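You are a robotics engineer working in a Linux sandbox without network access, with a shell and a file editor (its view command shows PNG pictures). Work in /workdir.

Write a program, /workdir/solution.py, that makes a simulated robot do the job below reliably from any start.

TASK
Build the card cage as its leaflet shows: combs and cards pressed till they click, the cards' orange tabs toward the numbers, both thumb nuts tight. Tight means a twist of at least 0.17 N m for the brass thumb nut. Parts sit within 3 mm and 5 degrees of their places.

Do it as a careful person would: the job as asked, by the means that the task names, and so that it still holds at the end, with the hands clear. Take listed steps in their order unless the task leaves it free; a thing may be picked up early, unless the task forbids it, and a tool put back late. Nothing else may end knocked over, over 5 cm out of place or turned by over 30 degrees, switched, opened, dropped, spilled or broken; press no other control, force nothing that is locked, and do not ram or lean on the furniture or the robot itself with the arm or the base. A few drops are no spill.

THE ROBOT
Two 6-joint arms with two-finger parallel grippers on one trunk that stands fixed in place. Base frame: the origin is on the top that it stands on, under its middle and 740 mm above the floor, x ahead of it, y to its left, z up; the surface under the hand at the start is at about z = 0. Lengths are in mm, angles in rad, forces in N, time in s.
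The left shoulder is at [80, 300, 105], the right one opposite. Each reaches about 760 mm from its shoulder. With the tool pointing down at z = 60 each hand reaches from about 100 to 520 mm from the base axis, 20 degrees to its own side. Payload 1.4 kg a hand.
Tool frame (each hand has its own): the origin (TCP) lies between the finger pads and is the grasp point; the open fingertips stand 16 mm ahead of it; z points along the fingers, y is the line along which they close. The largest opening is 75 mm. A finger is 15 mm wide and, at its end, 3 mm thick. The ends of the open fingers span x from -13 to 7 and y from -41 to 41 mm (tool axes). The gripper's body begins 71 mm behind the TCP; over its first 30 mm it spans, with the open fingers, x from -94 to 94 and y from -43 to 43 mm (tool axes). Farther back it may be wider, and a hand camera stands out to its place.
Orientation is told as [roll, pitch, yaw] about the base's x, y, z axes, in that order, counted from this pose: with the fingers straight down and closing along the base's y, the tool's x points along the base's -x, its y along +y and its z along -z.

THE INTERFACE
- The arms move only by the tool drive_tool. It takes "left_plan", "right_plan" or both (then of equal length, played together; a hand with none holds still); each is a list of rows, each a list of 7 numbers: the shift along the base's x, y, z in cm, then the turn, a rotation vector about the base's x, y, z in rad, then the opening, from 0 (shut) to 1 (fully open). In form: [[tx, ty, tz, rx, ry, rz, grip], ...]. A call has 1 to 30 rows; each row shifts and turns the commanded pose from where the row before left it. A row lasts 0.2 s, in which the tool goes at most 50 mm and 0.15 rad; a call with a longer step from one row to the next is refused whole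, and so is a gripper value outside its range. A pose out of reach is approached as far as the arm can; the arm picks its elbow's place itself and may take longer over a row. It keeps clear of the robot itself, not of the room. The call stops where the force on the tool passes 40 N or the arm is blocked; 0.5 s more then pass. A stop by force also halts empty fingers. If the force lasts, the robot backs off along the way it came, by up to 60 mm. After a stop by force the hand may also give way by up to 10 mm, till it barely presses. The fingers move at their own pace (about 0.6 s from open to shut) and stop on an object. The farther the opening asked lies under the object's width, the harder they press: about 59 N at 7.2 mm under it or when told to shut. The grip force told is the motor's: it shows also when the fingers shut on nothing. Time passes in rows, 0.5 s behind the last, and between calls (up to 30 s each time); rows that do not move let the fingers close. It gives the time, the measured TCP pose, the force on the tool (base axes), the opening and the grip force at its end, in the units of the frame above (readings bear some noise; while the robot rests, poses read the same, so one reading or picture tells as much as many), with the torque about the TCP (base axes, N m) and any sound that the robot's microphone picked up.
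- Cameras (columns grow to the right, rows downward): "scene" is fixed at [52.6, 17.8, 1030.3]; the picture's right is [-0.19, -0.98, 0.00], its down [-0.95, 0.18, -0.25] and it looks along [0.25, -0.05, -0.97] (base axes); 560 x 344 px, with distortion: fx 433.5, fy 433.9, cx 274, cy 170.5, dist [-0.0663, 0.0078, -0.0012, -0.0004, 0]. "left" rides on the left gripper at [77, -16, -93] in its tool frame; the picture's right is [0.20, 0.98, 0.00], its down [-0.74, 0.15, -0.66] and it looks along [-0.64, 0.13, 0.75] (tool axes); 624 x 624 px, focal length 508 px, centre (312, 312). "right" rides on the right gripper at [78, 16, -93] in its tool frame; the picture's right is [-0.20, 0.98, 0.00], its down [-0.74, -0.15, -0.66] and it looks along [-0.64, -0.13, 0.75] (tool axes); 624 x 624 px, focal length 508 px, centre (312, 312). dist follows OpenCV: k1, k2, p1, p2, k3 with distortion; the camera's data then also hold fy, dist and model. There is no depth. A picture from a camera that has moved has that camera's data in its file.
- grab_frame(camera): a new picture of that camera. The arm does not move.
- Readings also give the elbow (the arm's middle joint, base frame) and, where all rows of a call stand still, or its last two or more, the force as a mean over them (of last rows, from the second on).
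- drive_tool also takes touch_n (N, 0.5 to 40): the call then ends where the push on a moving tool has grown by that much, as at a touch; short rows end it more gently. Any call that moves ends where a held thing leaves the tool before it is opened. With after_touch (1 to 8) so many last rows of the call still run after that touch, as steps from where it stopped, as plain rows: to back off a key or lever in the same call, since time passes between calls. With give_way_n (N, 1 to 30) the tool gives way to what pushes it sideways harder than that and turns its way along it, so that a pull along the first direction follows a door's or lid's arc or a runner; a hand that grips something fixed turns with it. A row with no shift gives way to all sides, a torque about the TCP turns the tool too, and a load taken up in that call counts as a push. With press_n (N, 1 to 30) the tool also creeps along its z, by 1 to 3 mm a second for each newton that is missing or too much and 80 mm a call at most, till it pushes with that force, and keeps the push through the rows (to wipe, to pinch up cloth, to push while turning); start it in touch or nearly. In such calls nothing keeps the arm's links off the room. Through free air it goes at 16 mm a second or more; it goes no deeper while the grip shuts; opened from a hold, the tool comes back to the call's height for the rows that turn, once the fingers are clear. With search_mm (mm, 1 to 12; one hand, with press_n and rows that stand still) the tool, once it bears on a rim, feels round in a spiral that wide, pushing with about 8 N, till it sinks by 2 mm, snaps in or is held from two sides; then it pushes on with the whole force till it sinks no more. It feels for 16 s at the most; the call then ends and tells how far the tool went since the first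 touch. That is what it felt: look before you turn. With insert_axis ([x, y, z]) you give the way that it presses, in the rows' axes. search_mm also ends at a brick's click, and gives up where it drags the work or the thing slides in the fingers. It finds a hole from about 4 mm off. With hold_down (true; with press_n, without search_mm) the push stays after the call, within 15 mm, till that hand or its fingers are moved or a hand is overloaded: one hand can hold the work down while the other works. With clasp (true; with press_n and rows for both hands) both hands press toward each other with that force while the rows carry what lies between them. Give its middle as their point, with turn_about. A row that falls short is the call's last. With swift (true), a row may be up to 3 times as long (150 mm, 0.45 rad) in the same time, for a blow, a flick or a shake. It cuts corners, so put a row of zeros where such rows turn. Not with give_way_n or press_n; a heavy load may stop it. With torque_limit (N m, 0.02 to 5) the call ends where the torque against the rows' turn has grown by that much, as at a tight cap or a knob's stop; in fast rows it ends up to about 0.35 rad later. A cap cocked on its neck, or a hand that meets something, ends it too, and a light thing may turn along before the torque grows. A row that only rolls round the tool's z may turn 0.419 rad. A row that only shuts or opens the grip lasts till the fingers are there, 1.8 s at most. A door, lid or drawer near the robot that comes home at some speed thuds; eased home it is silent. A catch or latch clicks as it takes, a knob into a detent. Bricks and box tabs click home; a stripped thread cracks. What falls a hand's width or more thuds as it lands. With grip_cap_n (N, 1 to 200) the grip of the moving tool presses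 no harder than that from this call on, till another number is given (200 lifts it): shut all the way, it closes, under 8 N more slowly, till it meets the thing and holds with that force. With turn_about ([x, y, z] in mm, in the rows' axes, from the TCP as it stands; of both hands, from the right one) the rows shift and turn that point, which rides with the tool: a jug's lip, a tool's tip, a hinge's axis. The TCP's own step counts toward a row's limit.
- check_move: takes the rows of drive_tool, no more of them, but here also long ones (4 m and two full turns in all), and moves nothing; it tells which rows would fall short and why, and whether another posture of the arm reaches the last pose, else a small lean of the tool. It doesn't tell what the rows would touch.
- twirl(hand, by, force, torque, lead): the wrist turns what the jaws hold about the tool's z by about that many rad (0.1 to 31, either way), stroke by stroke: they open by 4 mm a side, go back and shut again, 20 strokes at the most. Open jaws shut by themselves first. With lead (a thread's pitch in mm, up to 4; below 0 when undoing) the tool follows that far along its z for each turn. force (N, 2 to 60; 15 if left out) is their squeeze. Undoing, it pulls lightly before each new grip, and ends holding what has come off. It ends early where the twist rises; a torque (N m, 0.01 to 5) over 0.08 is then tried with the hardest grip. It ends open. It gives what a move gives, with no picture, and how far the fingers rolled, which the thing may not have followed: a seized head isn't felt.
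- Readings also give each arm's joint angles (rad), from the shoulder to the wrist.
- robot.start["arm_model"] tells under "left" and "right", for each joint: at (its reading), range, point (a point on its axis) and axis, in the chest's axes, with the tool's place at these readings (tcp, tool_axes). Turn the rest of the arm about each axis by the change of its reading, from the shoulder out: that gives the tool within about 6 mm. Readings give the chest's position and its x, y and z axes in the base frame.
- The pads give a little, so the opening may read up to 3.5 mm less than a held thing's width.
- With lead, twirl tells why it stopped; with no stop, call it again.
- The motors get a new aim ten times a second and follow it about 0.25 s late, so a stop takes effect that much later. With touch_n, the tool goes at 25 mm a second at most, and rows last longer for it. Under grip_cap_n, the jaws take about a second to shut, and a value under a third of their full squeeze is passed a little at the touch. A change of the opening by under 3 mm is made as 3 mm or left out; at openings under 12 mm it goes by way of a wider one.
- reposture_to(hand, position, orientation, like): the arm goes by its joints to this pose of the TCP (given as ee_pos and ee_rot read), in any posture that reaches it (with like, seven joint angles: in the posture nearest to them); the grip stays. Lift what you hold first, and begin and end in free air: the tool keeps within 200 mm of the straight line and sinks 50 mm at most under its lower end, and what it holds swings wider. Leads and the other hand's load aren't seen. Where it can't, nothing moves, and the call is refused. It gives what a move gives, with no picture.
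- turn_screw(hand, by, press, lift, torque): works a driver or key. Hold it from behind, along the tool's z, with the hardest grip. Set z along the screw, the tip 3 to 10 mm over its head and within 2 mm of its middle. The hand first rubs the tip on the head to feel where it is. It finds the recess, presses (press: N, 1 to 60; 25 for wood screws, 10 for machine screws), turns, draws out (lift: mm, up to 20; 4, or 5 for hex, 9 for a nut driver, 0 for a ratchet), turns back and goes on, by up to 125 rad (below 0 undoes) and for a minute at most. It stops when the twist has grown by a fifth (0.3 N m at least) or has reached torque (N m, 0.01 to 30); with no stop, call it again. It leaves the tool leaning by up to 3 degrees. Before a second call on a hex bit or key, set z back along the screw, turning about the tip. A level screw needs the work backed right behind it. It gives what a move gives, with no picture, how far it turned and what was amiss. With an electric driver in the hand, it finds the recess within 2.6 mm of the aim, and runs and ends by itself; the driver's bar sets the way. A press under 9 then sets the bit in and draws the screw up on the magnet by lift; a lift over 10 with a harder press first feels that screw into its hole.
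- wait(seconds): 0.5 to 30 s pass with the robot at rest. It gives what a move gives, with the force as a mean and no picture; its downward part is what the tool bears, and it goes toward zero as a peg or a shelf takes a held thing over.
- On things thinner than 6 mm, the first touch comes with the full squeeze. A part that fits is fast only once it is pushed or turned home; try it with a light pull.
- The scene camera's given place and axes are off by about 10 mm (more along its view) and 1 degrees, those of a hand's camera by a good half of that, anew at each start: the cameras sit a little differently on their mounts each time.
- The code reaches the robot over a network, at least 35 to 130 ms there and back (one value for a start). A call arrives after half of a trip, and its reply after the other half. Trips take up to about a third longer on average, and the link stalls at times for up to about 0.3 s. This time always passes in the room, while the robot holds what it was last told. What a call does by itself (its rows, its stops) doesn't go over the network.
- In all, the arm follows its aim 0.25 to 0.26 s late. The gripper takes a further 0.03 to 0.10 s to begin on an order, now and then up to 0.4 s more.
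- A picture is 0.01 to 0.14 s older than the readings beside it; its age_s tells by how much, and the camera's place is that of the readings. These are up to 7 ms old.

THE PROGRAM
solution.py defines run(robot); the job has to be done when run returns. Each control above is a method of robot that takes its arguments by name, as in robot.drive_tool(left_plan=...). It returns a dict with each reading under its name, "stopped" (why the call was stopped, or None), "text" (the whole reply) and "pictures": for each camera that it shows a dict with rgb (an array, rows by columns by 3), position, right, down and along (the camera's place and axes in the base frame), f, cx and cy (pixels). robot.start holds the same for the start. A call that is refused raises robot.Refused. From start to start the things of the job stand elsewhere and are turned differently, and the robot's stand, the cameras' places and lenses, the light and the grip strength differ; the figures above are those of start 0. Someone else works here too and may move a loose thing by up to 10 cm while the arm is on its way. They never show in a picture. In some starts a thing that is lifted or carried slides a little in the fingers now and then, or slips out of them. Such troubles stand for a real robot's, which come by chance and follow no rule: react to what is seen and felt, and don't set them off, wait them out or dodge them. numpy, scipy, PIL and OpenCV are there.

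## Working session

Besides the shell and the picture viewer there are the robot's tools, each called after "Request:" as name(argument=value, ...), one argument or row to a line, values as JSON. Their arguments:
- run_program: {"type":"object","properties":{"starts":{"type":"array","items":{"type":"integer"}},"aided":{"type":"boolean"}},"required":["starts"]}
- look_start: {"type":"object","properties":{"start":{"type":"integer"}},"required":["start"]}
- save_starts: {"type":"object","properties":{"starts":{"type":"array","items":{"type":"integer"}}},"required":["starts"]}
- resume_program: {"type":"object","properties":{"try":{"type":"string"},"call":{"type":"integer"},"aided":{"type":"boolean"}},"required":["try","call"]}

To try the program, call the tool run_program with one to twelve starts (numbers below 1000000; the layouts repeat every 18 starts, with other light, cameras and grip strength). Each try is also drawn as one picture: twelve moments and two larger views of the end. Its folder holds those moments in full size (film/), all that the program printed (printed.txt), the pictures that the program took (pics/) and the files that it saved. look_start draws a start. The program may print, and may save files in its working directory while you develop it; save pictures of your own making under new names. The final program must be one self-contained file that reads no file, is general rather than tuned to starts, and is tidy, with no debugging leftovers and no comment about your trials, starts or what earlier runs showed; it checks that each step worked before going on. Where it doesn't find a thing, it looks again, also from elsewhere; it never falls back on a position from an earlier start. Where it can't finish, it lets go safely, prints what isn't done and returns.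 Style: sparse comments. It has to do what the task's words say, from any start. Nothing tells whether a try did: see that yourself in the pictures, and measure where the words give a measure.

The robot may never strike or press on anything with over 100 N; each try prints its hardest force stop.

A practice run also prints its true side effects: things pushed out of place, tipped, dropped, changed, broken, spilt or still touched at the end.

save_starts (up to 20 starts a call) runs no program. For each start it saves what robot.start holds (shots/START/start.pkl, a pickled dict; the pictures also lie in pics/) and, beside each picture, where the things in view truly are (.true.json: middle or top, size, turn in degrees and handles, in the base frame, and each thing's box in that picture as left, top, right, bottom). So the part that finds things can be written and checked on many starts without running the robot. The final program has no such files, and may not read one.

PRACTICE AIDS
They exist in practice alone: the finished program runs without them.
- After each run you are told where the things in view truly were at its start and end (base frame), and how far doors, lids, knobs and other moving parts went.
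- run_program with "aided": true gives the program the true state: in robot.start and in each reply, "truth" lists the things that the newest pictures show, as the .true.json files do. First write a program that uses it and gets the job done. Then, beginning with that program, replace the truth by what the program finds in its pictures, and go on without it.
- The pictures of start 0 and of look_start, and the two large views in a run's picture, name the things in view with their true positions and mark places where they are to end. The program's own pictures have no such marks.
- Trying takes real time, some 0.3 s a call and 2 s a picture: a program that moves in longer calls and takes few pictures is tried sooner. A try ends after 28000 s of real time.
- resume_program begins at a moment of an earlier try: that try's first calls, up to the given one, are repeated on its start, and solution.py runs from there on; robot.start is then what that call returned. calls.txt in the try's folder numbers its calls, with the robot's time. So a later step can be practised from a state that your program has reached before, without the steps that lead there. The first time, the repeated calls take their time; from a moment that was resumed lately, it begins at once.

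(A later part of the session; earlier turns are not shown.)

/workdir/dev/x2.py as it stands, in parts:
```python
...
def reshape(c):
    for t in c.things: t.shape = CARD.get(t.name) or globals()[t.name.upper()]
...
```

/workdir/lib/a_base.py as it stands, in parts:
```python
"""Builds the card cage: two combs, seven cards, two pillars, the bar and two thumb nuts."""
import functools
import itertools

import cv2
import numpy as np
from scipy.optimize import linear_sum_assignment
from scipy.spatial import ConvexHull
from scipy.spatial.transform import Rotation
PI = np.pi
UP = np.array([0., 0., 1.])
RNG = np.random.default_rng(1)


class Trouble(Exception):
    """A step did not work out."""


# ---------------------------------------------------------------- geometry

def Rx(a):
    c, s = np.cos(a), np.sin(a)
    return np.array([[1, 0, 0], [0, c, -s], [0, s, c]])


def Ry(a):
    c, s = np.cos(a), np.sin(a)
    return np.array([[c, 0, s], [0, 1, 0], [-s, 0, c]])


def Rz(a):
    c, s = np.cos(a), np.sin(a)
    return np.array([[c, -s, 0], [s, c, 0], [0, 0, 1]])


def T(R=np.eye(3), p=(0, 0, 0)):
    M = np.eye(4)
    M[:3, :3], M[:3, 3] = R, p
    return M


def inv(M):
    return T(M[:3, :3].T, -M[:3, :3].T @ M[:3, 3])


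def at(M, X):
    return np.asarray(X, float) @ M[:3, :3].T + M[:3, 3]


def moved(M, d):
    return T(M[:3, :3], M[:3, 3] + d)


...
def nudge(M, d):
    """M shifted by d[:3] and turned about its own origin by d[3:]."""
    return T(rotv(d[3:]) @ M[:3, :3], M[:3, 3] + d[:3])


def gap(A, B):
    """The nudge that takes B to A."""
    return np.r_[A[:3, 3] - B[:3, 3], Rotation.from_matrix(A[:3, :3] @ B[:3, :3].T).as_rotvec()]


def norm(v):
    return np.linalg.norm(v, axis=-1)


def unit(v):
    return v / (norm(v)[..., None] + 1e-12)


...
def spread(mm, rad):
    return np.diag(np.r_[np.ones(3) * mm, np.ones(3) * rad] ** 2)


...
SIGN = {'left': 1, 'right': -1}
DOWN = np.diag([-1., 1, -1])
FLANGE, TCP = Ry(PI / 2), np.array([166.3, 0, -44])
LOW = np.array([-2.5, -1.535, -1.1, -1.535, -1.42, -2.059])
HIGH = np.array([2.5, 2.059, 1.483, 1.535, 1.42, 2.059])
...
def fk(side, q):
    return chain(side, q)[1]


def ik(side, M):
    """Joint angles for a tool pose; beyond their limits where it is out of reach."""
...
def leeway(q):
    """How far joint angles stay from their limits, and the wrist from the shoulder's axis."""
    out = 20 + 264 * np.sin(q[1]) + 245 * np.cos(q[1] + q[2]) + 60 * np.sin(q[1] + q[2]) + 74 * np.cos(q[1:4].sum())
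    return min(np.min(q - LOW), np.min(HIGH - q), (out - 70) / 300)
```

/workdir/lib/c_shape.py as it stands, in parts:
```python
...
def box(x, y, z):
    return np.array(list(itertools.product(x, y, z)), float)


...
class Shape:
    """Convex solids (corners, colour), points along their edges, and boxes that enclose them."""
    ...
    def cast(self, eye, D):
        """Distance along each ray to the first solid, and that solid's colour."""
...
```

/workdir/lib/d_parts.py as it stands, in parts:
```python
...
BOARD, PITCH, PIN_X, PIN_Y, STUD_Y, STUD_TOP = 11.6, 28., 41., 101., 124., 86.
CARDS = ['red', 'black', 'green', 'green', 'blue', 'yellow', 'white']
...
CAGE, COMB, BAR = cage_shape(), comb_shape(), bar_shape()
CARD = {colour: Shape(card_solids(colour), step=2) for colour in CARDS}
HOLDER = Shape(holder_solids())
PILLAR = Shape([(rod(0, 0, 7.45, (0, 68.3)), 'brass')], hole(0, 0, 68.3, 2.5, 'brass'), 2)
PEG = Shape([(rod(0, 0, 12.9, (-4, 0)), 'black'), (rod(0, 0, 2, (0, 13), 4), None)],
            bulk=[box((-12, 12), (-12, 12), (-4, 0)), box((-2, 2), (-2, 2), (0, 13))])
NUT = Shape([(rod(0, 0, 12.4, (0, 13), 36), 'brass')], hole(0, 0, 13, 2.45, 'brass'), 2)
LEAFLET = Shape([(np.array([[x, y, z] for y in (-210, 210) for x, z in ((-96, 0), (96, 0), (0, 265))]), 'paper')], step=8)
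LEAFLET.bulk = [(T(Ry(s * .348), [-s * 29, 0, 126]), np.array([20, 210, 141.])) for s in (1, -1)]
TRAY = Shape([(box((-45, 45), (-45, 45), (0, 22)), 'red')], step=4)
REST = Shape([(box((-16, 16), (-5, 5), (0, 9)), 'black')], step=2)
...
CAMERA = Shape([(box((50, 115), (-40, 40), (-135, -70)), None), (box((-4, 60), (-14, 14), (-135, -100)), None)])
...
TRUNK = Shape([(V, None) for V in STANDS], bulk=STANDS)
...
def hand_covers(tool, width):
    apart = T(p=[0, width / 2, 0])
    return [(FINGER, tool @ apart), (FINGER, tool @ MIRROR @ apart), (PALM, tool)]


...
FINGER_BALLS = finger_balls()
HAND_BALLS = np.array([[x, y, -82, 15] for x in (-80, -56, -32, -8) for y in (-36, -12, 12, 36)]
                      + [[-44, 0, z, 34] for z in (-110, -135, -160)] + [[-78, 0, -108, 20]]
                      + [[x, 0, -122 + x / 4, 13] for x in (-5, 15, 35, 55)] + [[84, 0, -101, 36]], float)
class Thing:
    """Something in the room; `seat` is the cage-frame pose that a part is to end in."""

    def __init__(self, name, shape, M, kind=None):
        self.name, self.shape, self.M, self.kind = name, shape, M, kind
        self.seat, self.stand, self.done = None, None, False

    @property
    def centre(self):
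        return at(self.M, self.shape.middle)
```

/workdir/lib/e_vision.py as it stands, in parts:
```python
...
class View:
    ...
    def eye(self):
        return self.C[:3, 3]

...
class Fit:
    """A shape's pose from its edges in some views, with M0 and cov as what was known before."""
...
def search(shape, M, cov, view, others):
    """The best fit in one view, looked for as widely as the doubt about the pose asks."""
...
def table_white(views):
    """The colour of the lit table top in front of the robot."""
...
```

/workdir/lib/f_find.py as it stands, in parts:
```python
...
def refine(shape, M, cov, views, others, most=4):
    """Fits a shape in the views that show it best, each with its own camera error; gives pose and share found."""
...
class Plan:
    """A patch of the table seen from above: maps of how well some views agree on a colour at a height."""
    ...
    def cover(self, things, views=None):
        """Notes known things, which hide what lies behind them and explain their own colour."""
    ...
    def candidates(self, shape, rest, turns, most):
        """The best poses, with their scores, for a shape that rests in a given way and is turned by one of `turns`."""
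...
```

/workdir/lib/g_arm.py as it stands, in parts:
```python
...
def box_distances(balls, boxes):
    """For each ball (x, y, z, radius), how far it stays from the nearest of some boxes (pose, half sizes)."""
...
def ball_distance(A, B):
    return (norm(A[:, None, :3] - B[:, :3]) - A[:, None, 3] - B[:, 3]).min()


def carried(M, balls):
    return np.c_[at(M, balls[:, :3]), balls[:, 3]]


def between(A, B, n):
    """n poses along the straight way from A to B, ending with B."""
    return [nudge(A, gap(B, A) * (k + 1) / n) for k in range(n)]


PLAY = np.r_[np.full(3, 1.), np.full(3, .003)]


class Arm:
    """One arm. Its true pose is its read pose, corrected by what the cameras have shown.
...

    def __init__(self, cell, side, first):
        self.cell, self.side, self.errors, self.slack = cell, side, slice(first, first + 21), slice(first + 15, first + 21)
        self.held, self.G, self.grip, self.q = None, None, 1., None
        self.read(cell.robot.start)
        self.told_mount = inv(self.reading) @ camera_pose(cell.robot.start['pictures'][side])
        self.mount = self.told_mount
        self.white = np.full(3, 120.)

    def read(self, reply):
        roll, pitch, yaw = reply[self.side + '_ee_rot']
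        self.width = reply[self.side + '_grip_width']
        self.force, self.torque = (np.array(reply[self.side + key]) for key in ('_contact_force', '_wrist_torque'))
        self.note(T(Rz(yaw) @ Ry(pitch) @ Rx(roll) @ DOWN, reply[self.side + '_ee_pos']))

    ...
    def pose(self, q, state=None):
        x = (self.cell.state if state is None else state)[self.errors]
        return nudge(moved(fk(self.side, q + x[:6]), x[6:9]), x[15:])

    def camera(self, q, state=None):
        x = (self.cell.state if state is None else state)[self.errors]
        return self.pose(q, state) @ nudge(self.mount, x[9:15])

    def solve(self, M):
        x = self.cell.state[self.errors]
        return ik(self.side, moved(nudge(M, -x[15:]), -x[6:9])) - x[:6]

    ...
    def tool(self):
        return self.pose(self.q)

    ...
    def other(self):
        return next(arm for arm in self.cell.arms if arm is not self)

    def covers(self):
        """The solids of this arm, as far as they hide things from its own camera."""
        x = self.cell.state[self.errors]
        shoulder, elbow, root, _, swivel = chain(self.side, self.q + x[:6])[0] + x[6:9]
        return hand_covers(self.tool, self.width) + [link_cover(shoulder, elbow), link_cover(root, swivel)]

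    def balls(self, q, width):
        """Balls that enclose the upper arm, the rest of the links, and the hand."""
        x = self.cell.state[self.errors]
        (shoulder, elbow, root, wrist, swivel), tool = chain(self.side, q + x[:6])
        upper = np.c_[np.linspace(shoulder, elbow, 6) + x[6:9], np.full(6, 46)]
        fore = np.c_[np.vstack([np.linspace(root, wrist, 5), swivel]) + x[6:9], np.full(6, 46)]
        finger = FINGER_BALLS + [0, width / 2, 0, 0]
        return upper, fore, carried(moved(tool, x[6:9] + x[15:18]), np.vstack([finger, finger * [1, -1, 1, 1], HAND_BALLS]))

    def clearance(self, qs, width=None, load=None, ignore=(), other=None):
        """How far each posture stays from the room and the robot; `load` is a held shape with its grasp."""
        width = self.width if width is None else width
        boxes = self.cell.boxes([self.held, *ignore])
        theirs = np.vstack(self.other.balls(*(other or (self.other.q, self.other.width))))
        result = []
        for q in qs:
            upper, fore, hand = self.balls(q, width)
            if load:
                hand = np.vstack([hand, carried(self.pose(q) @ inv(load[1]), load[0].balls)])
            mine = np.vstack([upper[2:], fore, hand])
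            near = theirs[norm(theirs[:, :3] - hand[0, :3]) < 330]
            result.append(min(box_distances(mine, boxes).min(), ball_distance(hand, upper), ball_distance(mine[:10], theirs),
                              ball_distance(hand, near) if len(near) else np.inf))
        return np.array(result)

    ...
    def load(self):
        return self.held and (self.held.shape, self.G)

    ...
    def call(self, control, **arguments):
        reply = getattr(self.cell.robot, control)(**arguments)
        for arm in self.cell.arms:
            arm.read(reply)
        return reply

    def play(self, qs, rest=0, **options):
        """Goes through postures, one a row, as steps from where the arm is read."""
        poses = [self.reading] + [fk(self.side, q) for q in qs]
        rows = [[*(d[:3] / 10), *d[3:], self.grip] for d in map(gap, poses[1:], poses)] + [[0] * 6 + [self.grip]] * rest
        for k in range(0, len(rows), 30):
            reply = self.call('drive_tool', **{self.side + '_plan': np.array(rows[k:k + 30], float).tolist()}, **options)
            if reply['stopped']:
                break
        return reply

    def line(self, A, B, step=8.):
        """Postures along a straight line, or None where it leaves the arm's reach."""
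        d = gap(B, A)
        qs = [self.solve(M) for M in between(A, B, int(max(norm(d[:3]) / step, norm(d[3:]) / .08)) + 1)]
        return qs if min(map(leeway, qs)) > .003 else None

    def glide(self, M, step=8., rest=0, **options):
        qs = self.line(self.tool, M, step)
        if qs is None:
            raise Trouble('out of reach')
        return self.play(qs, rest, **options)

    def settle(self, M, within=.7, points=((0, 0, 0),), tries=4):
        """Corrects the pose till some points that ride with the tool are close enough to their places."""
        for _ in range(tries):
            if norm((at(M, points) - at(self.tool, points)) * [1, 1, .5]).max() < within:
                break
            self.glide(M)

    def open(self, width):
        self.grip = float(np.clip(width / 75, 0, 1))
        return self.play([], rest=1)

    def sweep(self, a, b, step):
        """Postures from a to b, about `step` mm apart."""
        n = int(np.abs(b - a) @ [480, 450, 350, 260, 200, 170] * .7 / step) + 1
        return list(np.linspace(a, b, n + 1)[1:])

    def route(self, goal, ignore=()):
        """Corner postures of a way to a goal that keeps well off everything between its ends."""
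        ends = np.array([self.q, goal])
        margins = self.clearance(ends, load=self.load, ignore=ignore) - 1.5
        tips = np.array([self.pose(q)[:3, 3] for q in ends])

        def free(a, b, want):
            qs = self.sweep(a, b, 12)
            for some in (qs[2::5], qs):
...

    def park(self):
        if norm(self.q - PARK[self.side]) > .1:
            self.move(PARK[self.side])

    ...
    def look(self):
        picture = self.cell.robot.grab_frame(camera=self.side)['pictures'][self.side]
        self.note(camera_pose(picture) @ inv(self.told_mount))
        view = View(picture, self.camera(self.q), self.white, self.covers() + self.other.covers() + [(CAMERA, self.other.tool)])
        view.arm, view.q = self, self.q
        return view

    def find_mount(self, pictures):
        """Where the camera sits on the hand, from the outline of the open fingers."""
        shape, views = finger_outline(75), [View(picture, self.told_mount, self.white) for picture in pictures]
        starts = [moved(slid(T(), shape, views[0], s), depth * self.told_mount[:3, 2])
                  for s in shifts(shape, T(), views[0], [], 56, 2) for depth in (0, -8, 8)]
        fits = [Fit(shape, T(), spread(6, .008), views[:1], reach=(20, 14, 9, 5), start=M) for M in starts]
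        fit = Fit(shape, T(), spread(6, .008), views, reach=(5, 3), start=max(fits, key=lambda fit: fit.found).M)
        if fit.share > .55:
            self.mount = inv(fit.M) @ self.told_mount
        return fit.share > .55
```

```bash
cd /workdir && mkdir -p old/lib2 && cp lib/*.py old/lib2/ && python3 - <<'E'
def sub(f,a,b):
    s=open(f).read(); assert a in s,(f,a); open(f,'w').write(s.replace(a,b))
f='lib/d_parts.py'
sub(f,"TRAY = Shape(","""LEAFLET_FOOT = Shape([(box((-6, 6), (-210, 210), (0, 1)), 'paper')])
BOARD_TOP = Shape([(box((-52, 52), (-112, 112), (-1, 0)), 'green')])
BOUNDS = [box((-900, 600), (-900, -367), (-20, 1500)), box((-160, 600), (485, 1200), (-20, 275))]
BENCH = Shape([(V, None) for V in BOUNDS], bulk=BOUNDS)
TRAY = Shape(""")
s=open(f).read()
s=s[:s.index('HAND_BALLS = ')]+'''HAND_BALLS = np.array([[x, y, -82, 15] for x in (-80, -56, -32, -8) for y in (-32, -11, 11, 32)]
                      + [[-44, 0, z, 34] for z in (-110, -135, -160)] + [[-78, 0, -108, 20]]
                      + [[x, 0, -122 + x / 4, 13] for x in (-5, 15, 35, 55)]
                      + [[84, y, -101, 29] for y in (14, -14)], float)


def hand_balls(width):
    finger = FINGER_BALLS + [0, width / 2, 0, 0]
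    return np.vstack([finger, finger * [1, -1, 1, 1], HAND_BALLS])


class Thing:
    """Something in the room. A part has a kind, and a seat in the cage's frame once it is put there."""

    def __init__(self, name, shape, M=None, kind=None):
        self.name, self.shape, self.M, self.kind = name, shape, M, kind
        self.seat, self.clicked, self.done = None, False, False

    @property
    def centre(self):
        return at(self.M, self.shape.middle)

'''
open(f,'w').write(s)

f='lib/a_base.py'
sub(f,'''    """A step did not work out."""
''','''    """A step did not work out."""


class NoWay(Trouble):
    """No free way leads to a posture."""
''')

f='lib/g_arm.py'
sub(f,'''        finger = FINGER_BALLS + [0, width / 2, 0, 0]
        return upper, fore, carried(moved(tool, x[6:9] + x[15:18]), np.vstack([finger, finger * [1, -1, 1, 1], HAND_BALLS]))
''','''        return upper, fore, carried(moved(tool, x[6:9] + x[15:18]), hand_balls(width))
''')
s=open(f).read()
a=s.index('    def clearance('); b=s.index('    @property\n    def load')
s=s[:a]+'''    def clearance(self, qs, width=None, load=None, ignore=(), other=None, floor=0):
        """How far each posture stays from the room and the robot; `load` is a held shape with its grasp."""
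        width = self.width if width is None else width
        boxes = self.cell.boxes([self.held, *ignore])
        theirs = np.vstack(self.other.balls(*(other or (self.other.q, self.other.width))))
        result = []
        for q in qs:
            upper, fore, hand = self.balls(q, width)
            if load:
                hand = np.vstack([hand, carried(self.pose(q) @ inv(load[1]), load[0].balls)])
            mine = np.vstack([upper[2:], fore, hand])
            near = theirs[norm(theirs[:, :3] - hand[0, :3]) < 330]
            result.append(min(box_distances(mine, boxes).min(), (mine[:, 2] - mine[:, 3]).min() - floor,
                              ball_distance(hand, upper), ball_distance(mine[:10], theirs),
                              ball_distance(hand, near) if len(near) else np.inf))
        return np.array(result)

'''+s[b:]
a=s.index('    def line('); b=s.index('    def settle(')
s=s[:a]+'''    def glide(self, M, step=8., **options):
        """Goes along a straight line."""
        d = gap(M, self.tool)
        qs = [self.solve(N) for N in between(self.tool, M, int(max(norm(d[:3]) / step, norm(d[3:]) / .08)) + 1)]
        if min(map(leeway, qs)) < -.03:
            raise Trouble('out of reach')
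        return self.play([np.clip(q, LOW + .005, HIGH - .005) for q in qs], **options)

    def push(self, force, point):
        """A step toward pressing straight down on a point with a force, free of side loads."""
        J = np.array([gap(fk(self.side, self.q + 1e-5 * e), self.reading) for e in np.eye(6)])
        J = (J - gap(fk(self.side, self.q), self.reading)) * [100, 100, 100, 1e5, 1e5, 1e5]
        missing = np.r_[force * UP - self.force, np.cross(point - self.tool[:3, 3], UP) * force / 1000 - self.torque]
        step = -.5 * J @ missing / STIFFNESS
        return self.play([self.q + step * k / 3 for k in (1, 2, 3)], rest=3)

'''+s[b:]
a=s.index('    def route('); b=s.index('    def park(')
s=s[:a]+'''    def route(self, goal):
        """Corner postures of a way to a goal that keeps well off everything between its ends."""
        ends = np.array([self.q, goal])
        margins = self.clearance(ends, load=self.load, floor=15) - 1.5
        tips = np.array([self.pose(q)[:3, 3] for q in ends])

        def free(a, b, want):
            qs = self.sweep(a, b, 12)
            if min(map(leeway, qs)) < min(0, leeway(ends[0])):
                return False
            for some in (qs[2::5], qs):
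                away = norm(np.array([self.pose(q)[:3, 3] for q in some]).reshape(-1, 1, 3) - tips)
                need = np.minimum(want, (margins + want / 120 * away).min(1))
                if (self.clearance(some, load=self.load, floor=15) < need).any():
                    return False
            return True

        def raised(q, by):
            return np.clip(q + by * np.array([0, -1, .3, .5, 0, 0]), LOW + .05, HIGH - .05)

        for want in (30, 14):
            for by in (0, .15, .3, .55):
                way = [ends[0], raised(ends[0], by), raised(goal, by), goal] if by else list(ends)
                if all(free(a, b, want) for a, b in zip(way, way[1:])):
                    return way
            trees = [[[q]] for q in ends]
            for k in range(500):
                tree, rest = trees[k % 2], trees[1 - k % 2]
                aim = ends[RNG.integers(2)] + RNG.normal(0, .55, 6) + [0, -.25, 0, 0, 0, 0]
                aim = np.clip(aim, LOW + .08, HIGH - .08)
                branch = min(tree, key=lambda way: norm(way[-1] - aim))
                aim = branch[-1] + unit(aim - branch[-1]) * min(norm(aim - branch[-1]), RNG.uniform(.1, .9))
                if free(branch[-1], aim, want):
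                    tree.append(branch + [aim])
                    nearest = min(rest, key=lambda way: norm(way[-1] - aim))
                    if free(aim, nearest[-1], want):
                        way = (tree[-1] + nearest[::-1])[::1 - k % 2 * 2]
                        for i in range(len(way) - 2, 0, -1):
                            if free(way[i - 1], way[i + 1], want):
                                del way[i]
                        return way
        raise NoWay('no free way')

    def move(self, goal):
        """Goes to a posture through free air."""
        for _ in range(3):
            way = self.route(goal)
            fine = np.array([way[0]] + [q for a, b in zip(way, way[1:]) for q in self.sweep(a, b, 4)])
            poses = [fk(self.side, q) for q in fine]
            steps = [max(norm(d[:3]) / 38, norm(d[3:]) / .125) for d in map(gap, poses[1:], poses)]
            length = np.r_[0, np.cumsum(steps)]
            rows = np.arange(int(length[-1] + 2.5), 0, -1)
            pace = np.minimum(1, np.minimum(rows - 1, rows[::-1]) / 2.5 + .3)
            marks = np.cumsum(pace) / pace.sum() * length[-1]
            self.play(np.array([np.interp(marks, length, joint) for joint in fine.T]).T, free=True)
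            if norm(self.q - goal) < .15:
                return
        raise Trouble('the arm does not get there')

'''+s[b:]
s=s.replace('''    def play(self, qs, rest=0, **options):
        """Goes through postures, one a row, as steps from where the arm is read."""''','''    def play(self, qs, rest=0, free=False, **options):
        """Goes through postures, one a row, as steps from where the arm is read; `free` if nothing is to stop it."""''')
s=s.replace('''            if reply['stopped']:
                break
        return reply''','''            if reply['stopped'] and free:
                raise Trouble('stopped on the way: %s' % reply['stopped'])
            if reply['stopped']:
                break
        return reply''')
s=s.replace("PLAY = np.r_[np.full(3, 1.), np.full(3, .003)]","PLAY = np.r_[np.full(3, 1.), np.full(3, .003)]\nSTIFFNESS = np.array([110., 150, 110, 13, 9, 9])")
s=s.replace("self.held, self.G, self.grip, self.q = None, None, 1., None","self.held, self.G, self.grasp, self.grip, self.q = None, None, None, 1., None")
open(f,'w').write(s)
E
sed -n '/def push/,/rest=3/p' lib/g_arm.py
```

```text
    def push(self, force, point):
        """A step toward pressing straight down on a point with a force, free of side loads."""
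        J = np.array([gap(fk(self.side, self.q + 1e-5 * e), self.reading) for e in np.eye(6)])
        J = (J - gap(fk(self.side, self.q), self.reading)) * [100, 100, 100, 1e5, 1e5, 1e5]
        missing = np.r_[force * UP - self.force, np.cross(point - self.tool[:3, 3], UP) * force / 1000 - self.torque]
        step = -.5 * J @ missing / STIFFNESS
        return self.play([self.q + step * k / 3 for k in (1, 2, 3)], rest=3)
```

```bash
cd /workdir && python3 - <<'E'
def sub(f,a,b):
    s=open(f).read(); assert a in s,(f,a); open(f,'w').write(s.replace(a,b))
sub('lib/g_arm.py','''        J = (J - gap(fk(self.side, self.q), self.reading)) * [100, 100, 100, 1e5, 1e5, 1e5]
''','')
sub('lib/g_arm.py','step = -.5 * J @ missing / STIFFNESS','step = -.5 * (J * [100, 100, 100, 1e5, 1e5, 1e5]) @ missing / STIFFNESS')
sub('lib/g_arm.py','''            arm.read(reply)
        return reply''','''            arm.read(reply)
        self.cell.clicks += 'snap' in str(reply.get('heard'))
        return reply''')
sub('lib/g_arm.py','''        if fit.share > .55:
            self.mount = inv(fit.M) @ self.told_mount
        return fit.share > .55
''','''        if fit.share > .55:
            self.mount = inv(fit.M) @ self.told_mount
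        else:
            self.cell.forget(slice(self.errors.start + 9, self.slack.start), spread(5, .008))
''')
sub('lib/d_parts.py',"BOUNDS = [box((-900, 600), (-900, -367), (-20, 1500)), box((-160, 600), (485, 1200), (-20, 275))]",
"BOUNDS = [box((-900, 600), (-900, -367), (-20, 1500)), box((320, 600), (-900, 1200), (-20, 1500)),\n          box((-160, 600), (485, 1200), (-20, 275))]")
E
cat > lib/h_cell.py <<'E'
# ---------------------------------------------------------------- the work cell

FRAME, PART = slice(0, 6), slice(6, 12)
PARK = {side: np.array([.1 * sign, -.4, .35, 1.2, 0, 0]) for side, sign in SIGN.items()}


def block(x, y, z):
    V = box(x, y, z)
    return T(p=V.mean(0)), np.ptp(V, axis=0) / 2


class Cell:
    """The robot and what it knows of the room.

    A Kalman filter joins the errors of the cage's pose, of the pose of the part in work, and of both arms.
    """

    def __init__(self, robot):
        self.robot, self.things, self.cage, self.part, self.clicks = robot, [Thing('trunk', TRUNK, T())], None, None, 0
        arm = np.r_[np.full(6, .03), 8, 8, 3, np.full(3, .6), np.full(3, .003), PLAY]
        self.state, self.cov = np.zeros(54), np.diag(np.r_[np.ones(12), arm, arm] ** 2)
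        self.arms = [Arm(self, side, 12 + 21 * k) for k, side in enumerate(SIGN)]
        self.unseen = [block((130, 900), (-900, 900), (0, 85)), block((370, 900), (-900, 900), (0, 275)),
                       block((600, 900), (-900, 900), (0, 1500)), block((-900, 900), (-900, -420), (0, 1500))]

    def boxes(self, ignore=()):
        return self.unseen + [(thing.M @ M, half) for thing in self.things if thing not in ignore
                              for M, half in thing.shape.bulk]

    def scenery(self, *ignore):
        return [(thing.shape, thing.M) for thing in self.things if thing not in ignore]

    def add(self, thing):
        self.things.append(thing)
        return thing

    def forget(self, which, cov, keep=0.):
        self.state[which] *= keep
        self.cov[which] *= keep
        self.cov[:, which] *= keep
        self.cov[which, which] += (1 - keep ** 2) * cov

    def fix_frame(self):
        """From now on everything is told relative to where the cage is taken to be."""
        self.cov -= self.cov[:, FRAME] @ np.linalg.solve(self.cov[FRAME, FRAME] + spread(.01, 1e-5), self.cov[FRAME])

    def focus(self, part, cov):
        """Makes a part the one in work; its spread is along the tool's axes if it is held."""
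        self.part = part
        self.forget(PART, cov)

    def holder(self, thing):
        return next((arm for arm in self.arms if arm.held is thing), None)

    def where(self, thing, state):
        arm = self.holder(thing)
        if arm:
            return arm.pose(arm.q, state) @ nudge(T(), state[PART]) @ inv(arm.G)
        return nudge(thing.M, state[FRAME if thing is self.cage else PART])

    def sight(self, view, thing, share=.5, least=12):
        """Fits the cage or the part in work in an arm's newest view, and refines the state."""
        def seen(state):
            return gap(view.C @ inv(view.arm.camera(view.q, state)) @ self.where(thing, state), thing.M)

        view.C = view.arm.camera(view.q)
        H = np.array([seen(self.state + 1e-4 * e) / 1e-4 for e in np.eye(len(self.state))]).T
        S = H @ self.cov @ H.T + spread(.2, .001)
        fit = search(thing.shape, thing.M, S, view, self.scenery(thing))
        d = gap(fit.M, thing.M)
        if fit.share < share or fit.found < least or d @ np.linalg.solve(S, d) > 45:
            return None
        gain = self.cov @ H.T @ np.linalg.inv(S)
        self.state, self.cov = self.state + gain @ d, self.cov - gain @ (S - fit.cov) @ gain.T
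        for each in filter(None, (self.cage, self.part)):
            each.M = self.where(each, self.state)
            arm = self.holder(each)
            if arm:
                arm.G = inv(each.M) @ arm.tool
        self.state[:12] = 0
        view.C, view.covers[:5] = view.arm.camera(view.q), view.arm.covers()
        return fit

    def observe(self, arm):
        """A new view, in which the cage corrects the arm."""
        view = arm.look()
        view.anchored = bool(self.cage and self.sight(view, self.cage, least=30))
        return view

    def shown(self, C, points, scenery):
        """Which points a camera at C would see."""
        local = at(inv(C), points)
        far, _ = cast(scenery, C[:3, 3], unit(points - C[:3, 3]))
        return (np.abs(local[:, :2]).max(1) < .58 * local[:, 2]) & (far > norm(local) - 3)

    def viewpoints(self, arm, points, distance, prefer, ignore=(), margin=25):
        """The best free postures from which an arm's camera sees some points."""
        target, options, best = points.mean(0), [], []
        for turn, steep, roll, far in itertools.product(
                np.arange(16) * PI / 8, (.55, .8, 1.05, 1.3), np.arange(-3, 4) * .45, (1, 1.3, 1.7, 2.2)):
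            R = Rz(turn) @ Ry(steep) @ [[0, 0, 1], [1, 0, 0], [0, 1, 0]] @ Rz(roll)
            C = T(R @ Rx(-.26), target - R[:, 2] * distance * far)
            q = ik(arm.side, C @ inv(arm.mount))
            if leeway(q) > .03:
                options.append((prefer(C, q) + far - 1 + .5 * abs(steep - 1) + .12 * norm(q - arm.q), C))
        scenery = self.scenery(arm.held, *ignore) + arm.other.covers() + [(CAMERA, arm.other.tool)]
        for cost, C in sorted(options, key=first):
            if len(best) == 3 and cost > best[-1][0]:
                break
            q = arm.solve(C @ inv(arm.mount))
            if leeway(q) > .05 and arm.clearance([q], load=arm.load)[0] > margin:
                shown = self.shown(C, points, scenery + hand_covers(arm.pose(q), arm.width))
                best = sorted(best + [(cost + 4 * (1 - shown.mean()), q)] * int(shown.any()), key=first)[:3]
        return [q for _, q in best]

    def aim(self, arm, points, distance, prefer, **options):
        """Moves an arm's camera to where it sees some points; tells whether it could."""
        for q in self.viewpoints(arm, points, distance, prefer, **options):
            with contextlib.suppress(NoWay):
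                arm.move(q)
                return True
        return False

    def glance(self, arm, points, distance, earlier=(), **options):
        """A view of some points, from another side than the earlier views if that can be had; or None."""
        middle = points.mean(0)

        def alike(C, q):
            return sum(max(0, 1 - norm(unit(middle - view.eye) - unit(middle - C[:3, 3])) / .5)
                       * (1 + max(0, 1 - norm(view.q - q))) for view in earlier)

        arm.other.park()
        return self.observe(arm) if self.aim(arm, points, distance, alike, **options) else None

    def scan(self, low, high, times, views):
        """Adds views till each free spot of a patch of the table has been seen so many times."""
        points = box(*(np.arange(a + 20, b, 40) for a, b in zip(low, high)), [5])
        solid = [(thing.M @ M, half) for thing in self.things for M, half in thing.shape.bulk]
        points = points[box_distances(np.c_[points, np.zeros(len(points))], solid) > 5]
        points = points[np.isinf([cast(self.scenery(), p, UP[None])[0][0] for p in points])]
        near = norm(points[:, None] - points) < 150

        def covered(view):
            return self.shown(view.C, points, self.scenery() + view.covers) & (norm(points - view.eye) < 480)

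        need = times - sum(map(covered, views), np.zeros(len(points)))
        for arm in sorted(self.arms, key=lambda arm: -norm(arm.q - PARK[arm.side])):
            while (wanted := (need > 0) & (points[:, 1] * SIGN[arm.side] > -20)).any():
                group = near[np.argmax((near @ (need * wanted)) * wanted)] & wanted
                earlier = [view for view in views if self.shown(view.C, points[group], []).mean() > .5]
                need[group] -= .5
                if view := self.glance(arm, points[group], 280, earlier):
                    views.append(view)
                    need -= covered(view) * np.where(group, .5, 1)
        return views


E
python3 - <<'E'
def sub(f,a,b):
    s=open(f).read(); assert a in s,(f,a); open(f,'w').write(s.replace(a,b))
sub('/workdir/lib/a_base.py','import functools\n','import collections\nimport contextlib\nimport functools\n')
sub('/workdir/lib/a_base.py','import itertools\n','import itertools\nimport operator\n')
sub('/workdir/lib/a_base.py','RNG = np.random.default_rng(1)\n','RNG = np.random.default_rng(1)\nfirst = operator.itemgetter(0)\n')
sub('/workdir/lib/a_base.py','from scipy.optimize import linear_sum_assignment\n','')
sub('/workdir/lib/g_arm.py','''    def __init__(self, cell, side, first):
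        self.cell, self.side, self.errors, self.slack = cell, side, slice(first, first + 21), slice(first + 15, first + 21)
''','''    def __init__(self, cell, side, index):
        self.cell, self.side = cell, side
        self.errors, self.slack = slice(index, index + 21), slice(index + 15, index + 21)
''')
E
cat > lib/i_kinds.py <<'E'
# ---------------------------------------------------------------- kinds of parts

X, Y = np.eye(3)[:2]
Grasp = collections.namedtuple('Grasp', 'cost G width')


def grasps(width, points, closings, approach, pitches, cost=0., depth=16):
    """Tool poses in a part's frame: each point lies `depth` ahead of the TCP, with the tool pitched about it."""
    found = []
    for (k, point), closing, pitch in itertools.product(enumerate(points), closings, pitches):
        R = np.array([np.cross(closing, approach), closing, approach]).T @ Ry(pitch)
        G = T(R, point - depth * R[:, 2] - 6.5 * abs(np.sin(pitch)) * approach * (depth > 15))
        found.append(Grasp(cost + .1 * k + 2 * (pitch - pitches[0]) ** 2, G, width))
    return found


def turns(n, span=2 * PI):
    return np.arange(n) * span / n


def likes(n, height=None):
    """The moves that take a part into itself: n turns, and turning it over if its height is given."""
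    upright = [T(Rz(a)) for a in turns(n)]
    return upright + [M @ T(Rx(PI), [0, 0, height]) for M in upright if height]


@dataclasses.dataclass
class Kind:
    """What the parts of one kind share. Heights count from the seat."""
    rests: list  # ways to rest at the start: pose and turns
    fallen: list  # further ways to rest after a fall
    doubt: np.ndarray  # spread of a pose that the plan has given
    stand: Shape = None
    likes: list = None
    grasps: list = None
    stages: tuple = ()  # heights at which it is lined up, and how closely
    caught: float = 3.  # below this height it has found its seat
    points: tuple = ((0, 0, 0),)  # what has to meet the cage
    clicks: bool = False


PITCHES = (-.2, -.35, -.05, -.5, .12, -.65, .3, -.8)
FEW = (-.2, -.5, .12, -.75)
FLAT, TIPPED = spread([4, 4, 1.], [.015, .015, .05]), spread([4, 4, 2.], [.08, .08, .05])
COMBS = Kind(
    [(T(), turns(60, PI)), (T(Ry(PI / 2), [-17.6, 0, 6]), turns(120))], [], FLAT, None, likes(2),
    grasps(12, box([0], (0, 14, -14, 42, -42), [18]), [X], -UP, PITCHES)
    + grasps(35.2, box([-4.4], (14, -14, 42, -42, 70, -70), [17.6]), [UP, -UP], -X, FEW)
    + grasps(12, box([0], (42, -42, 14, -14, 70, -70), [16]), [X], UP, FEW, .3),
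    ((15, 1.2),), 4, ((0, PIN_Y, 0), (0, -PIN_Y, 0)), True)
CARD_KIND = Kind(
    [(T(p=[0, 0, 5]), turns(48))], [(T(Rx(s * PI / 2), [0, s * 31, 2]), turns(48)) for s in (1, -1)], FLAT,
    HOLDER, likes(1),
    grasps(1.6, box((-2, -14, 12), [0], [45]), [Y, -Y], -UP, PITCHES)
    + grasps(1.6, box([31], [0], (30, 42)), [Y, -Y], -X, FEW, .5),
    ((27, 1.5), (10, 1.)), 7.5, ((-40, 0, 7), (40, 0, 7)), True)
PILLARS = Kind(
    [(T(p=[0, 0, 4]), [0])], [(T(Ry(PI / 2), [-34, 0, 7.45]), turns(24, PI))], FLAT, PEG, likes(24, 68.3),
    grasps(15, box([0], [0], (42, 52, 30)), [Y], -UP, (-.5, -.7, -.9, -1.1), depth=8)
    + grasps(15, box([-5.7], [0], (34, 50, 18)), [Y], -X, (-.2, -.5, .2, .5), .5),
    ((90, 1.), (62, 2.5), (30, 2.5)))
BARS = Kind(
    [(T(p=[0, 0, 6]), turns(60, PI))], [], spread([4, 4, 4.], [.1, .1, .04]), None, likes(2),
    grasps(20, box([0], (14, -14, 42, -42), [1.6]), [X], -UP, PITCHES)
    + grasps(20, box([0], (42, -42, 70, -70), [6.6]), [X], UP, FEW, .3),
    ((22, 1.2),), 3, ((0, STUD_Y, 0), (0, -STUD_Y, 0)))
NUTS = Kind(
    [(T(), [0])], [], TIPPED, None, likes(24, 13), grasps(24.8, box([0], [0], [2.5]), [Y], -UP, PITCHES),
    ((13.5, 1.),), 7.5)
TRAYS = Kind([(T(), turns(9, PI / 2))], [], FLAT)
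RESTS = Kind([(T(), turns(12, PI))], [], FLAT)

# The leaflet's steps: name, shape, kind and seat.
STEPS = ([('comb', COMB, COMBS, T(p=[x, 0, 0])) for x in (PIN_X, -PIN_X)]
         + [(name + ' card', CARD[name], CARD_KIND, T(p=[0, (3 - k) * PITCH, 5.9])) for k, name in enumerate(CARDS)]
         + [('pillar', PILLAR, PILLARS, T(p=[0, y, 0])) for y in (STUD_Y, -STUD_Y)]
         + [('bar', BAR, BARS, T(p=[0, 0, 68.3]))]
         + [('nut', NUT, NUTS, T(p=[0, y, 76.5])) for y in (STUD_Y, -STUD_Y)])


E
rm lib/i_grasp.py
sed -i 's/^import functools$/import dataclasses\nimport functools/' lib/a_base.py
cat > lib/j_survey.py <<'E'
# ---------------------------------------------------------------- getting to know the room

def learn_camera(arm):
    """Finds the camera's white and its place on the hand."""
    views = []
    for turn in (0, .45, .9):
        q = ik(arm.side, T(DOWN, [220, 300 * SIGN[arm.side], 140]))
        arm.move(np.r_[-turn * SIGN[arm.side], q[1:]])
        views.append(arm.look())
    arm.white = table_white(views)
    arm.find_mount([view.picture for view in views])
    arm.park()


def find_cage(cell):
    for y, arm in itertools.product((-140, 60, -300, 260), cell.arms[::-1]):
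        view = cell.glance(arm, box((300, 480), (y - 130, y + 130), [10]), 400)
        if view is None:
            continue
        plan = Plan([view], (200, y - 300), (600, y + 300), [])
        for score, M in plan.candidates(BOARD_TOP, T(p=[0, 0, BOARD]), np.arange(-6, 7) * .08, 2):
            cell.cage = Thing('cage', CAGE, M)
            cell.forget(FRAME, spread([25, 25, .3], [.001, .001, .1]))
            if score > .1 and cell.sight(view, cell.cage, .6, 100):
                cell.add(cell.cage)
                return arm
            cell.cage = None
    raise Trouble('the cage is not to be seen')


def calibrate(cell, arm):
    """Learns an arm's errors from views of the cage."""
    views = []
    for _ in range(9):
        view = cell.glance(arm, at(cell.cage.M, box((-50, 0, 50), np.arange(-2, 3) * 55, [13])), 240, views)
        views += [view] if view else []
        if sum(view.anchored for view in views) == 5:
            break
    return [view for view in views if view.anchored]


def patch(cell, x=(-400, 240), y=(-365, 485)):
    """Corners of a patch of the table, given from the cage's middle."""
    middle = cell.cage.M[:2, 3]
    return np.maximum(middle + (x[0], y[0]), (20, -900)), middle + (x[1], y[1])


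def find_leaflet(cell, views):
    for times in (2, 4):
        cell.scan(*patch(cell, (60, 140), (-340, 340)), times, views)
        plan = Plan(views, *patch(cell, (50, 220), (-365, 400)), cell.scenery())
        score, M = plan.candidates(LEAFLET_FOOT, T(), np.arange(-20, 21) * .015, 1)[0]
        if score > .35:
            cell.add(Thing('leaflet', LEAFLET, M @ T(p=[85, 0, 0])))
            cell.unseen.pop()
            return


def variants(thing, M):
    """Poses that the plan cannot tell from M."""
    if thing.kind is COMBS:
        over = T(Rx(PI), [0, 0, 35.2])
        return [M @ N @ T(p=[0, y, 0]) for N in [T(), over][:1 + (M[2, 2] < .5)] for y in (0, 14, -14, 28, -28)]
    if thing.kind is BARS:
        return [M @ T(p=[0, 0, 4]) @ T(Ry(roll)) @ T(p=[0, 0, -4]) for roll in (0, .35, -.35)]
    return [M, M @ T(Rz(PI))] if thing.kind is CARD_KIND else [M]


def find(cell, things, views, low, high, fallen=False):
    """Looks for things within a patch of the table, and gives those that it has not found."""
    plan, missing = Plan(views, low, high, cell.scenery()), []
    for thing in things:
        kind, fits = thing.kind, []
        options = [(*option, rest is kind.rests[0][0]) for rest, angles in kind.rests + kind.fallen * fallen
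                   for option in plan.candidates(thing.shape, rest, angles, 3)]
        options.sort(key=first, reverse=True)
        for score, M, upright in options[:4]:
            if score > max(.2, options[0][0] * .6) and not any(fit[0] > 1.2 for fit in fits):
                for N in variants(thing, M):
                    stand = [(kind.stand, N)] if kind.stand and upright and not fallen else []
                    N, share = refine(thing.shape, N, kind.doubt, views, cell.scenery() + stand)
                    fits += [(share + score / 2, N, stand)] * (share > .5)
        if not fits:
            missing.append(thing)
            continue
        _, thing.M, stand = max(fits, key=first)
        new = [thing] + [Thing('stand', shape, thing.M) for shape, _ in stand]
        plan.cover([(each.shape, each.M) for each in map(cell.add, new)])
    return missing


def explore(cell):
    """Calibrates the arms and finds everything; gives the parts."""
    for arm in cell.arms:
        arm.park()
    for arm in cell.arms:
        learn_camera(arm)
    arm = find_cage(cell)
    views = calibrate(cell, arm)
    cell.add(Thing('bench', BENCH, cell.cage.M))
    cell.unseen[1:] = [block((cell.cage.M[0, 3] + 62, 900), (-900, 900), (0, 275))]
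    views += calibrate(cell, arm.other)
    cell.fix_frame()
    for view in views:
        view.C = Fit(CAGE, cell.cage.M, spread(8, .02), [view]).camera(view, cell.cage.M)
    cell.things[-1].M = cell.cage.M
    find_leaflet(cell, views)
    parts = [Thing(name, shape, kind=kind) for name, shape, kind, _ in STEPS]
    plain = ('black card', 'comb', 'white card')
    missing = [Thing('tray', TRAY, kind=TRAYS)] + sorted(parts[::-1], key=lambda part: part.name in plain)
    missing += [Thing('rest', REST, kind=RESTS) for _ in range(2)]
    for times in (3, 5, 8):
        missing = find(cell, missing, cell.scan(*patch(cell), times, views), *patch(cell))
        if not set(missing) & set(parts):
            break
    del cell.unseen[0]
    return parts


E
```

```text
(no output)
```

```bash
cd /workdir && python3 - <<'E'
def sub(f,a,b):
    s=open(f).read(); assert a in s,(f,a); open(f,'w').write(s.replace(a,b))
f='lib/j_survey.py'
sub(f,'''        view.C = Fit(CAGE, cell.cage.M, spread(8, .02), [view]).camera(view, cell.cage.M)
''','''        D = cell.cage.M @ inv(view.anchor)
        view.C, view.covers = D @ view.C, [(shape, D @ M) for shape, M in view.covers]
''')
sub(f,'''        if sum(view.anchored for view in views) == 5:
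            break
    return [view for view in views if view.anchored]''','''        anchored = [view for view in views if view.anchor is not None]
        if len(anchored) == 5:
            break
    return anchored''')
sub(f,'''    plain = ('black card', 'comb', 'white card')
    missing = [Thing('tray', TRAY, kind=TRAYS)] + sorted(parts[::-1], key=lambda part: part.name in plain)
''','''    missing = [Thing('tray', TRAY, kind=TRAYS)] + sorted(parts, key=lambda part: PLAINNESS.index(part.name))
''')
sub(f,'''def learn_camera(arm):''','''PLAINNESS = ('bar', 'red card', 'green card', 'yellow card', 'blue card', 'pillar', 'nut', 'black card', 'comb',
             'white card')


def learn_camera(arm):''')
sub('lib/h_cell.py',"view.anchored = bool(self.cage and self.sight(view, self.cage, least=30))","view.anchor = self.cage.M if self.cage and self.sight(view, self.cage, least=30) else None")
sub('lib/a_base.py',"return np.diag(np.r_[np.ones(3) * mm, np.ones(3) * rad] ** 2)","return np.diag(np.r_[np.ones(3) * mm, np.ones(3) * rad] ** 2)")
E
cat > dev/log.py <<'E'

import pickle, time, traceback
LOG = []
T0 = time.time()
_call, _look = Arm.call, Arm.look
_print, _out = print, open('dev.txt', 'w')
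def say(*a, **k): _print(*a, **k, file=_out, flush=True)
def print(*a, **k): say('PRINT', *a, **k); _print(*a, **k)
def call(self, control, **kw):
    r = _call(self, control, **kw)
    c = self.cell
    c.truth = r.get('truth') or getattr(c, 'truth', None)
    c.n = getattr(c, 'n', 0) + 1
    c.t = r['time']
    extra = [l for l in r['text'].split('\n') if l and not l.startswith(('left_', 'right_', 'time', 'chest', 'stops so far'))]
    if extra or r['stopped']: say('   [%d] %s %s' % (c.n, self.side, control), [e[:150] for e in extra] or r['stopped'], self.force)
    return r
def look(self):
    got = {}
    robot = self.cell.robot
    class R:
        def __getattr__(s, k): return getattr(robot, k)
        def grab_frame(s, **kw):
            got['r'] = robot.grab_frame(**kw); return got['r']
    self.cell.robot = R()
    try: v = _look(self)
    finally: self.cell.robot = robot
    c = self.cell
    c.n = getattr(c, 'n', 0) + 1
    c.truth = got['r'].get('truth') or getattr(c, 'truth', None)
    pic = dict(v.picture); pic['rgb'] = None
    snap()
    c.pics = getattr(c, 'pics', 0) + 1
    LOG.append(dict(side=self.side, pic=pic, view=v, cell=c, n=c.n, q=self.q.copy(), width=self.width, truth=got['r'].get('truth'), held=self.held and self.held.name))
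    v.index = len(LOG) - 1
    return v
def name_of(shape):
    for k, s in list(CARD.items()) + list(globals().items()):
        if s is shape and k not in ('shape', 's'): return k
    return 'CAGE'
def snap():
    if LOG and 'view' in LOG[-1]:
        e = LOG[-1]; v, c = e.pop('view'), e.pop('cell')
        e.update(C=v.C, white=np.array(v.white), covers=[(name_of(s), M) for s, M in v.covers], things=[(name_of(t.shape), t.M.copy(), t.done) for t in c.things])
_play = Arm.play
def play(self, *a, **k):
    snap(); return _play(self, *a, **k)
Arm.call, Arm.look, Arm.play = call, look, play
def save_log():
    snap(); pickle.dump(LOG, open('log.pkl', 'wb')); say('real time %.0f cpu %.0f' % (time.time() - T0, time.process_time()))
np.set_printoptions(precision=2, suppress=True, linewidth=200)
def dd(A, B): return gap(A, B) * [1, 1, 1, 57.3, 57.3, 57.3]
def tru(cell, *words):
    for t in getattr(cell, 'truth', None) or []:
        if any(w in t['name'] for w in words): say('      truth', t['name'], t['centre'], t['yaw'], t['tilt'])
_sight = Cell.sight
def sight(self, view, thing, *a, **k):
    M = thing.M; fit = _sight(self, view, thing, *a, **k)
    if thing is not self.cage or not self.part:
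        say('  pic %d [%d] %s %s' % (view.index, self.n, view.arm.side, thing.name), fit and '%d/%d %s' % (fit.found, fit.count, dd(fit.M, M).round(1)),
            'cage' if getattr(view, 'anchor', None) is not None else '')
    return fit
Cell.sight = sight
_refine = refine
def refine(shape, M, *a, **k):
    N, share = _refine(shape, M, *a, **k); say('    refine', name_of(shape), at(N, shape.middle).round(), 'tilt %.0f share %.2f' % (np.degrees(np.arccos(N[2, 2])), share)); return N, share
E
cat > dev/x4.py <<'E'
def run(robot):
    c = Cell(robot)
    try:
        parts = explore(c)
        for t in c.things: say(t.name, t.centre.round(), dd(t.M, T())[3:].round())
        say('missing', [p.name for p in parts if p.M is None], 'time', c.t)
    except Exception: say(traceback.format_exc())
    finally: save_log()
E
./mk dev/log.py dev/x4.py; ls runs/024_start23/pics | head -5; ls runs/024_start23/pics | wc -l; ls runs/024_start23; du -sh runs; df -h . | tail -1
```

```text
000_left.json
000_left.png
000_right.json
000_right.png
000_scene.json
82
cal.pkl
calls.txt
dev.txt
film
film.png
log.pkl
pics
printed.txt
solution.py
1.4G	runs
/dev/vda        252G  2.9G   79G   4% /
```

```bash
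cd /workdir && ls runs/024_start23/pics | sed -n 5,16p | tr '\n' ' '
```

```text
000_scene.json 000_scene.png 005_left.json 005_left.png 007_left.json 007_left.png 010_left.json 010_left.png 013_right.json 013_right.png 016_right.json 016_right.png 
```

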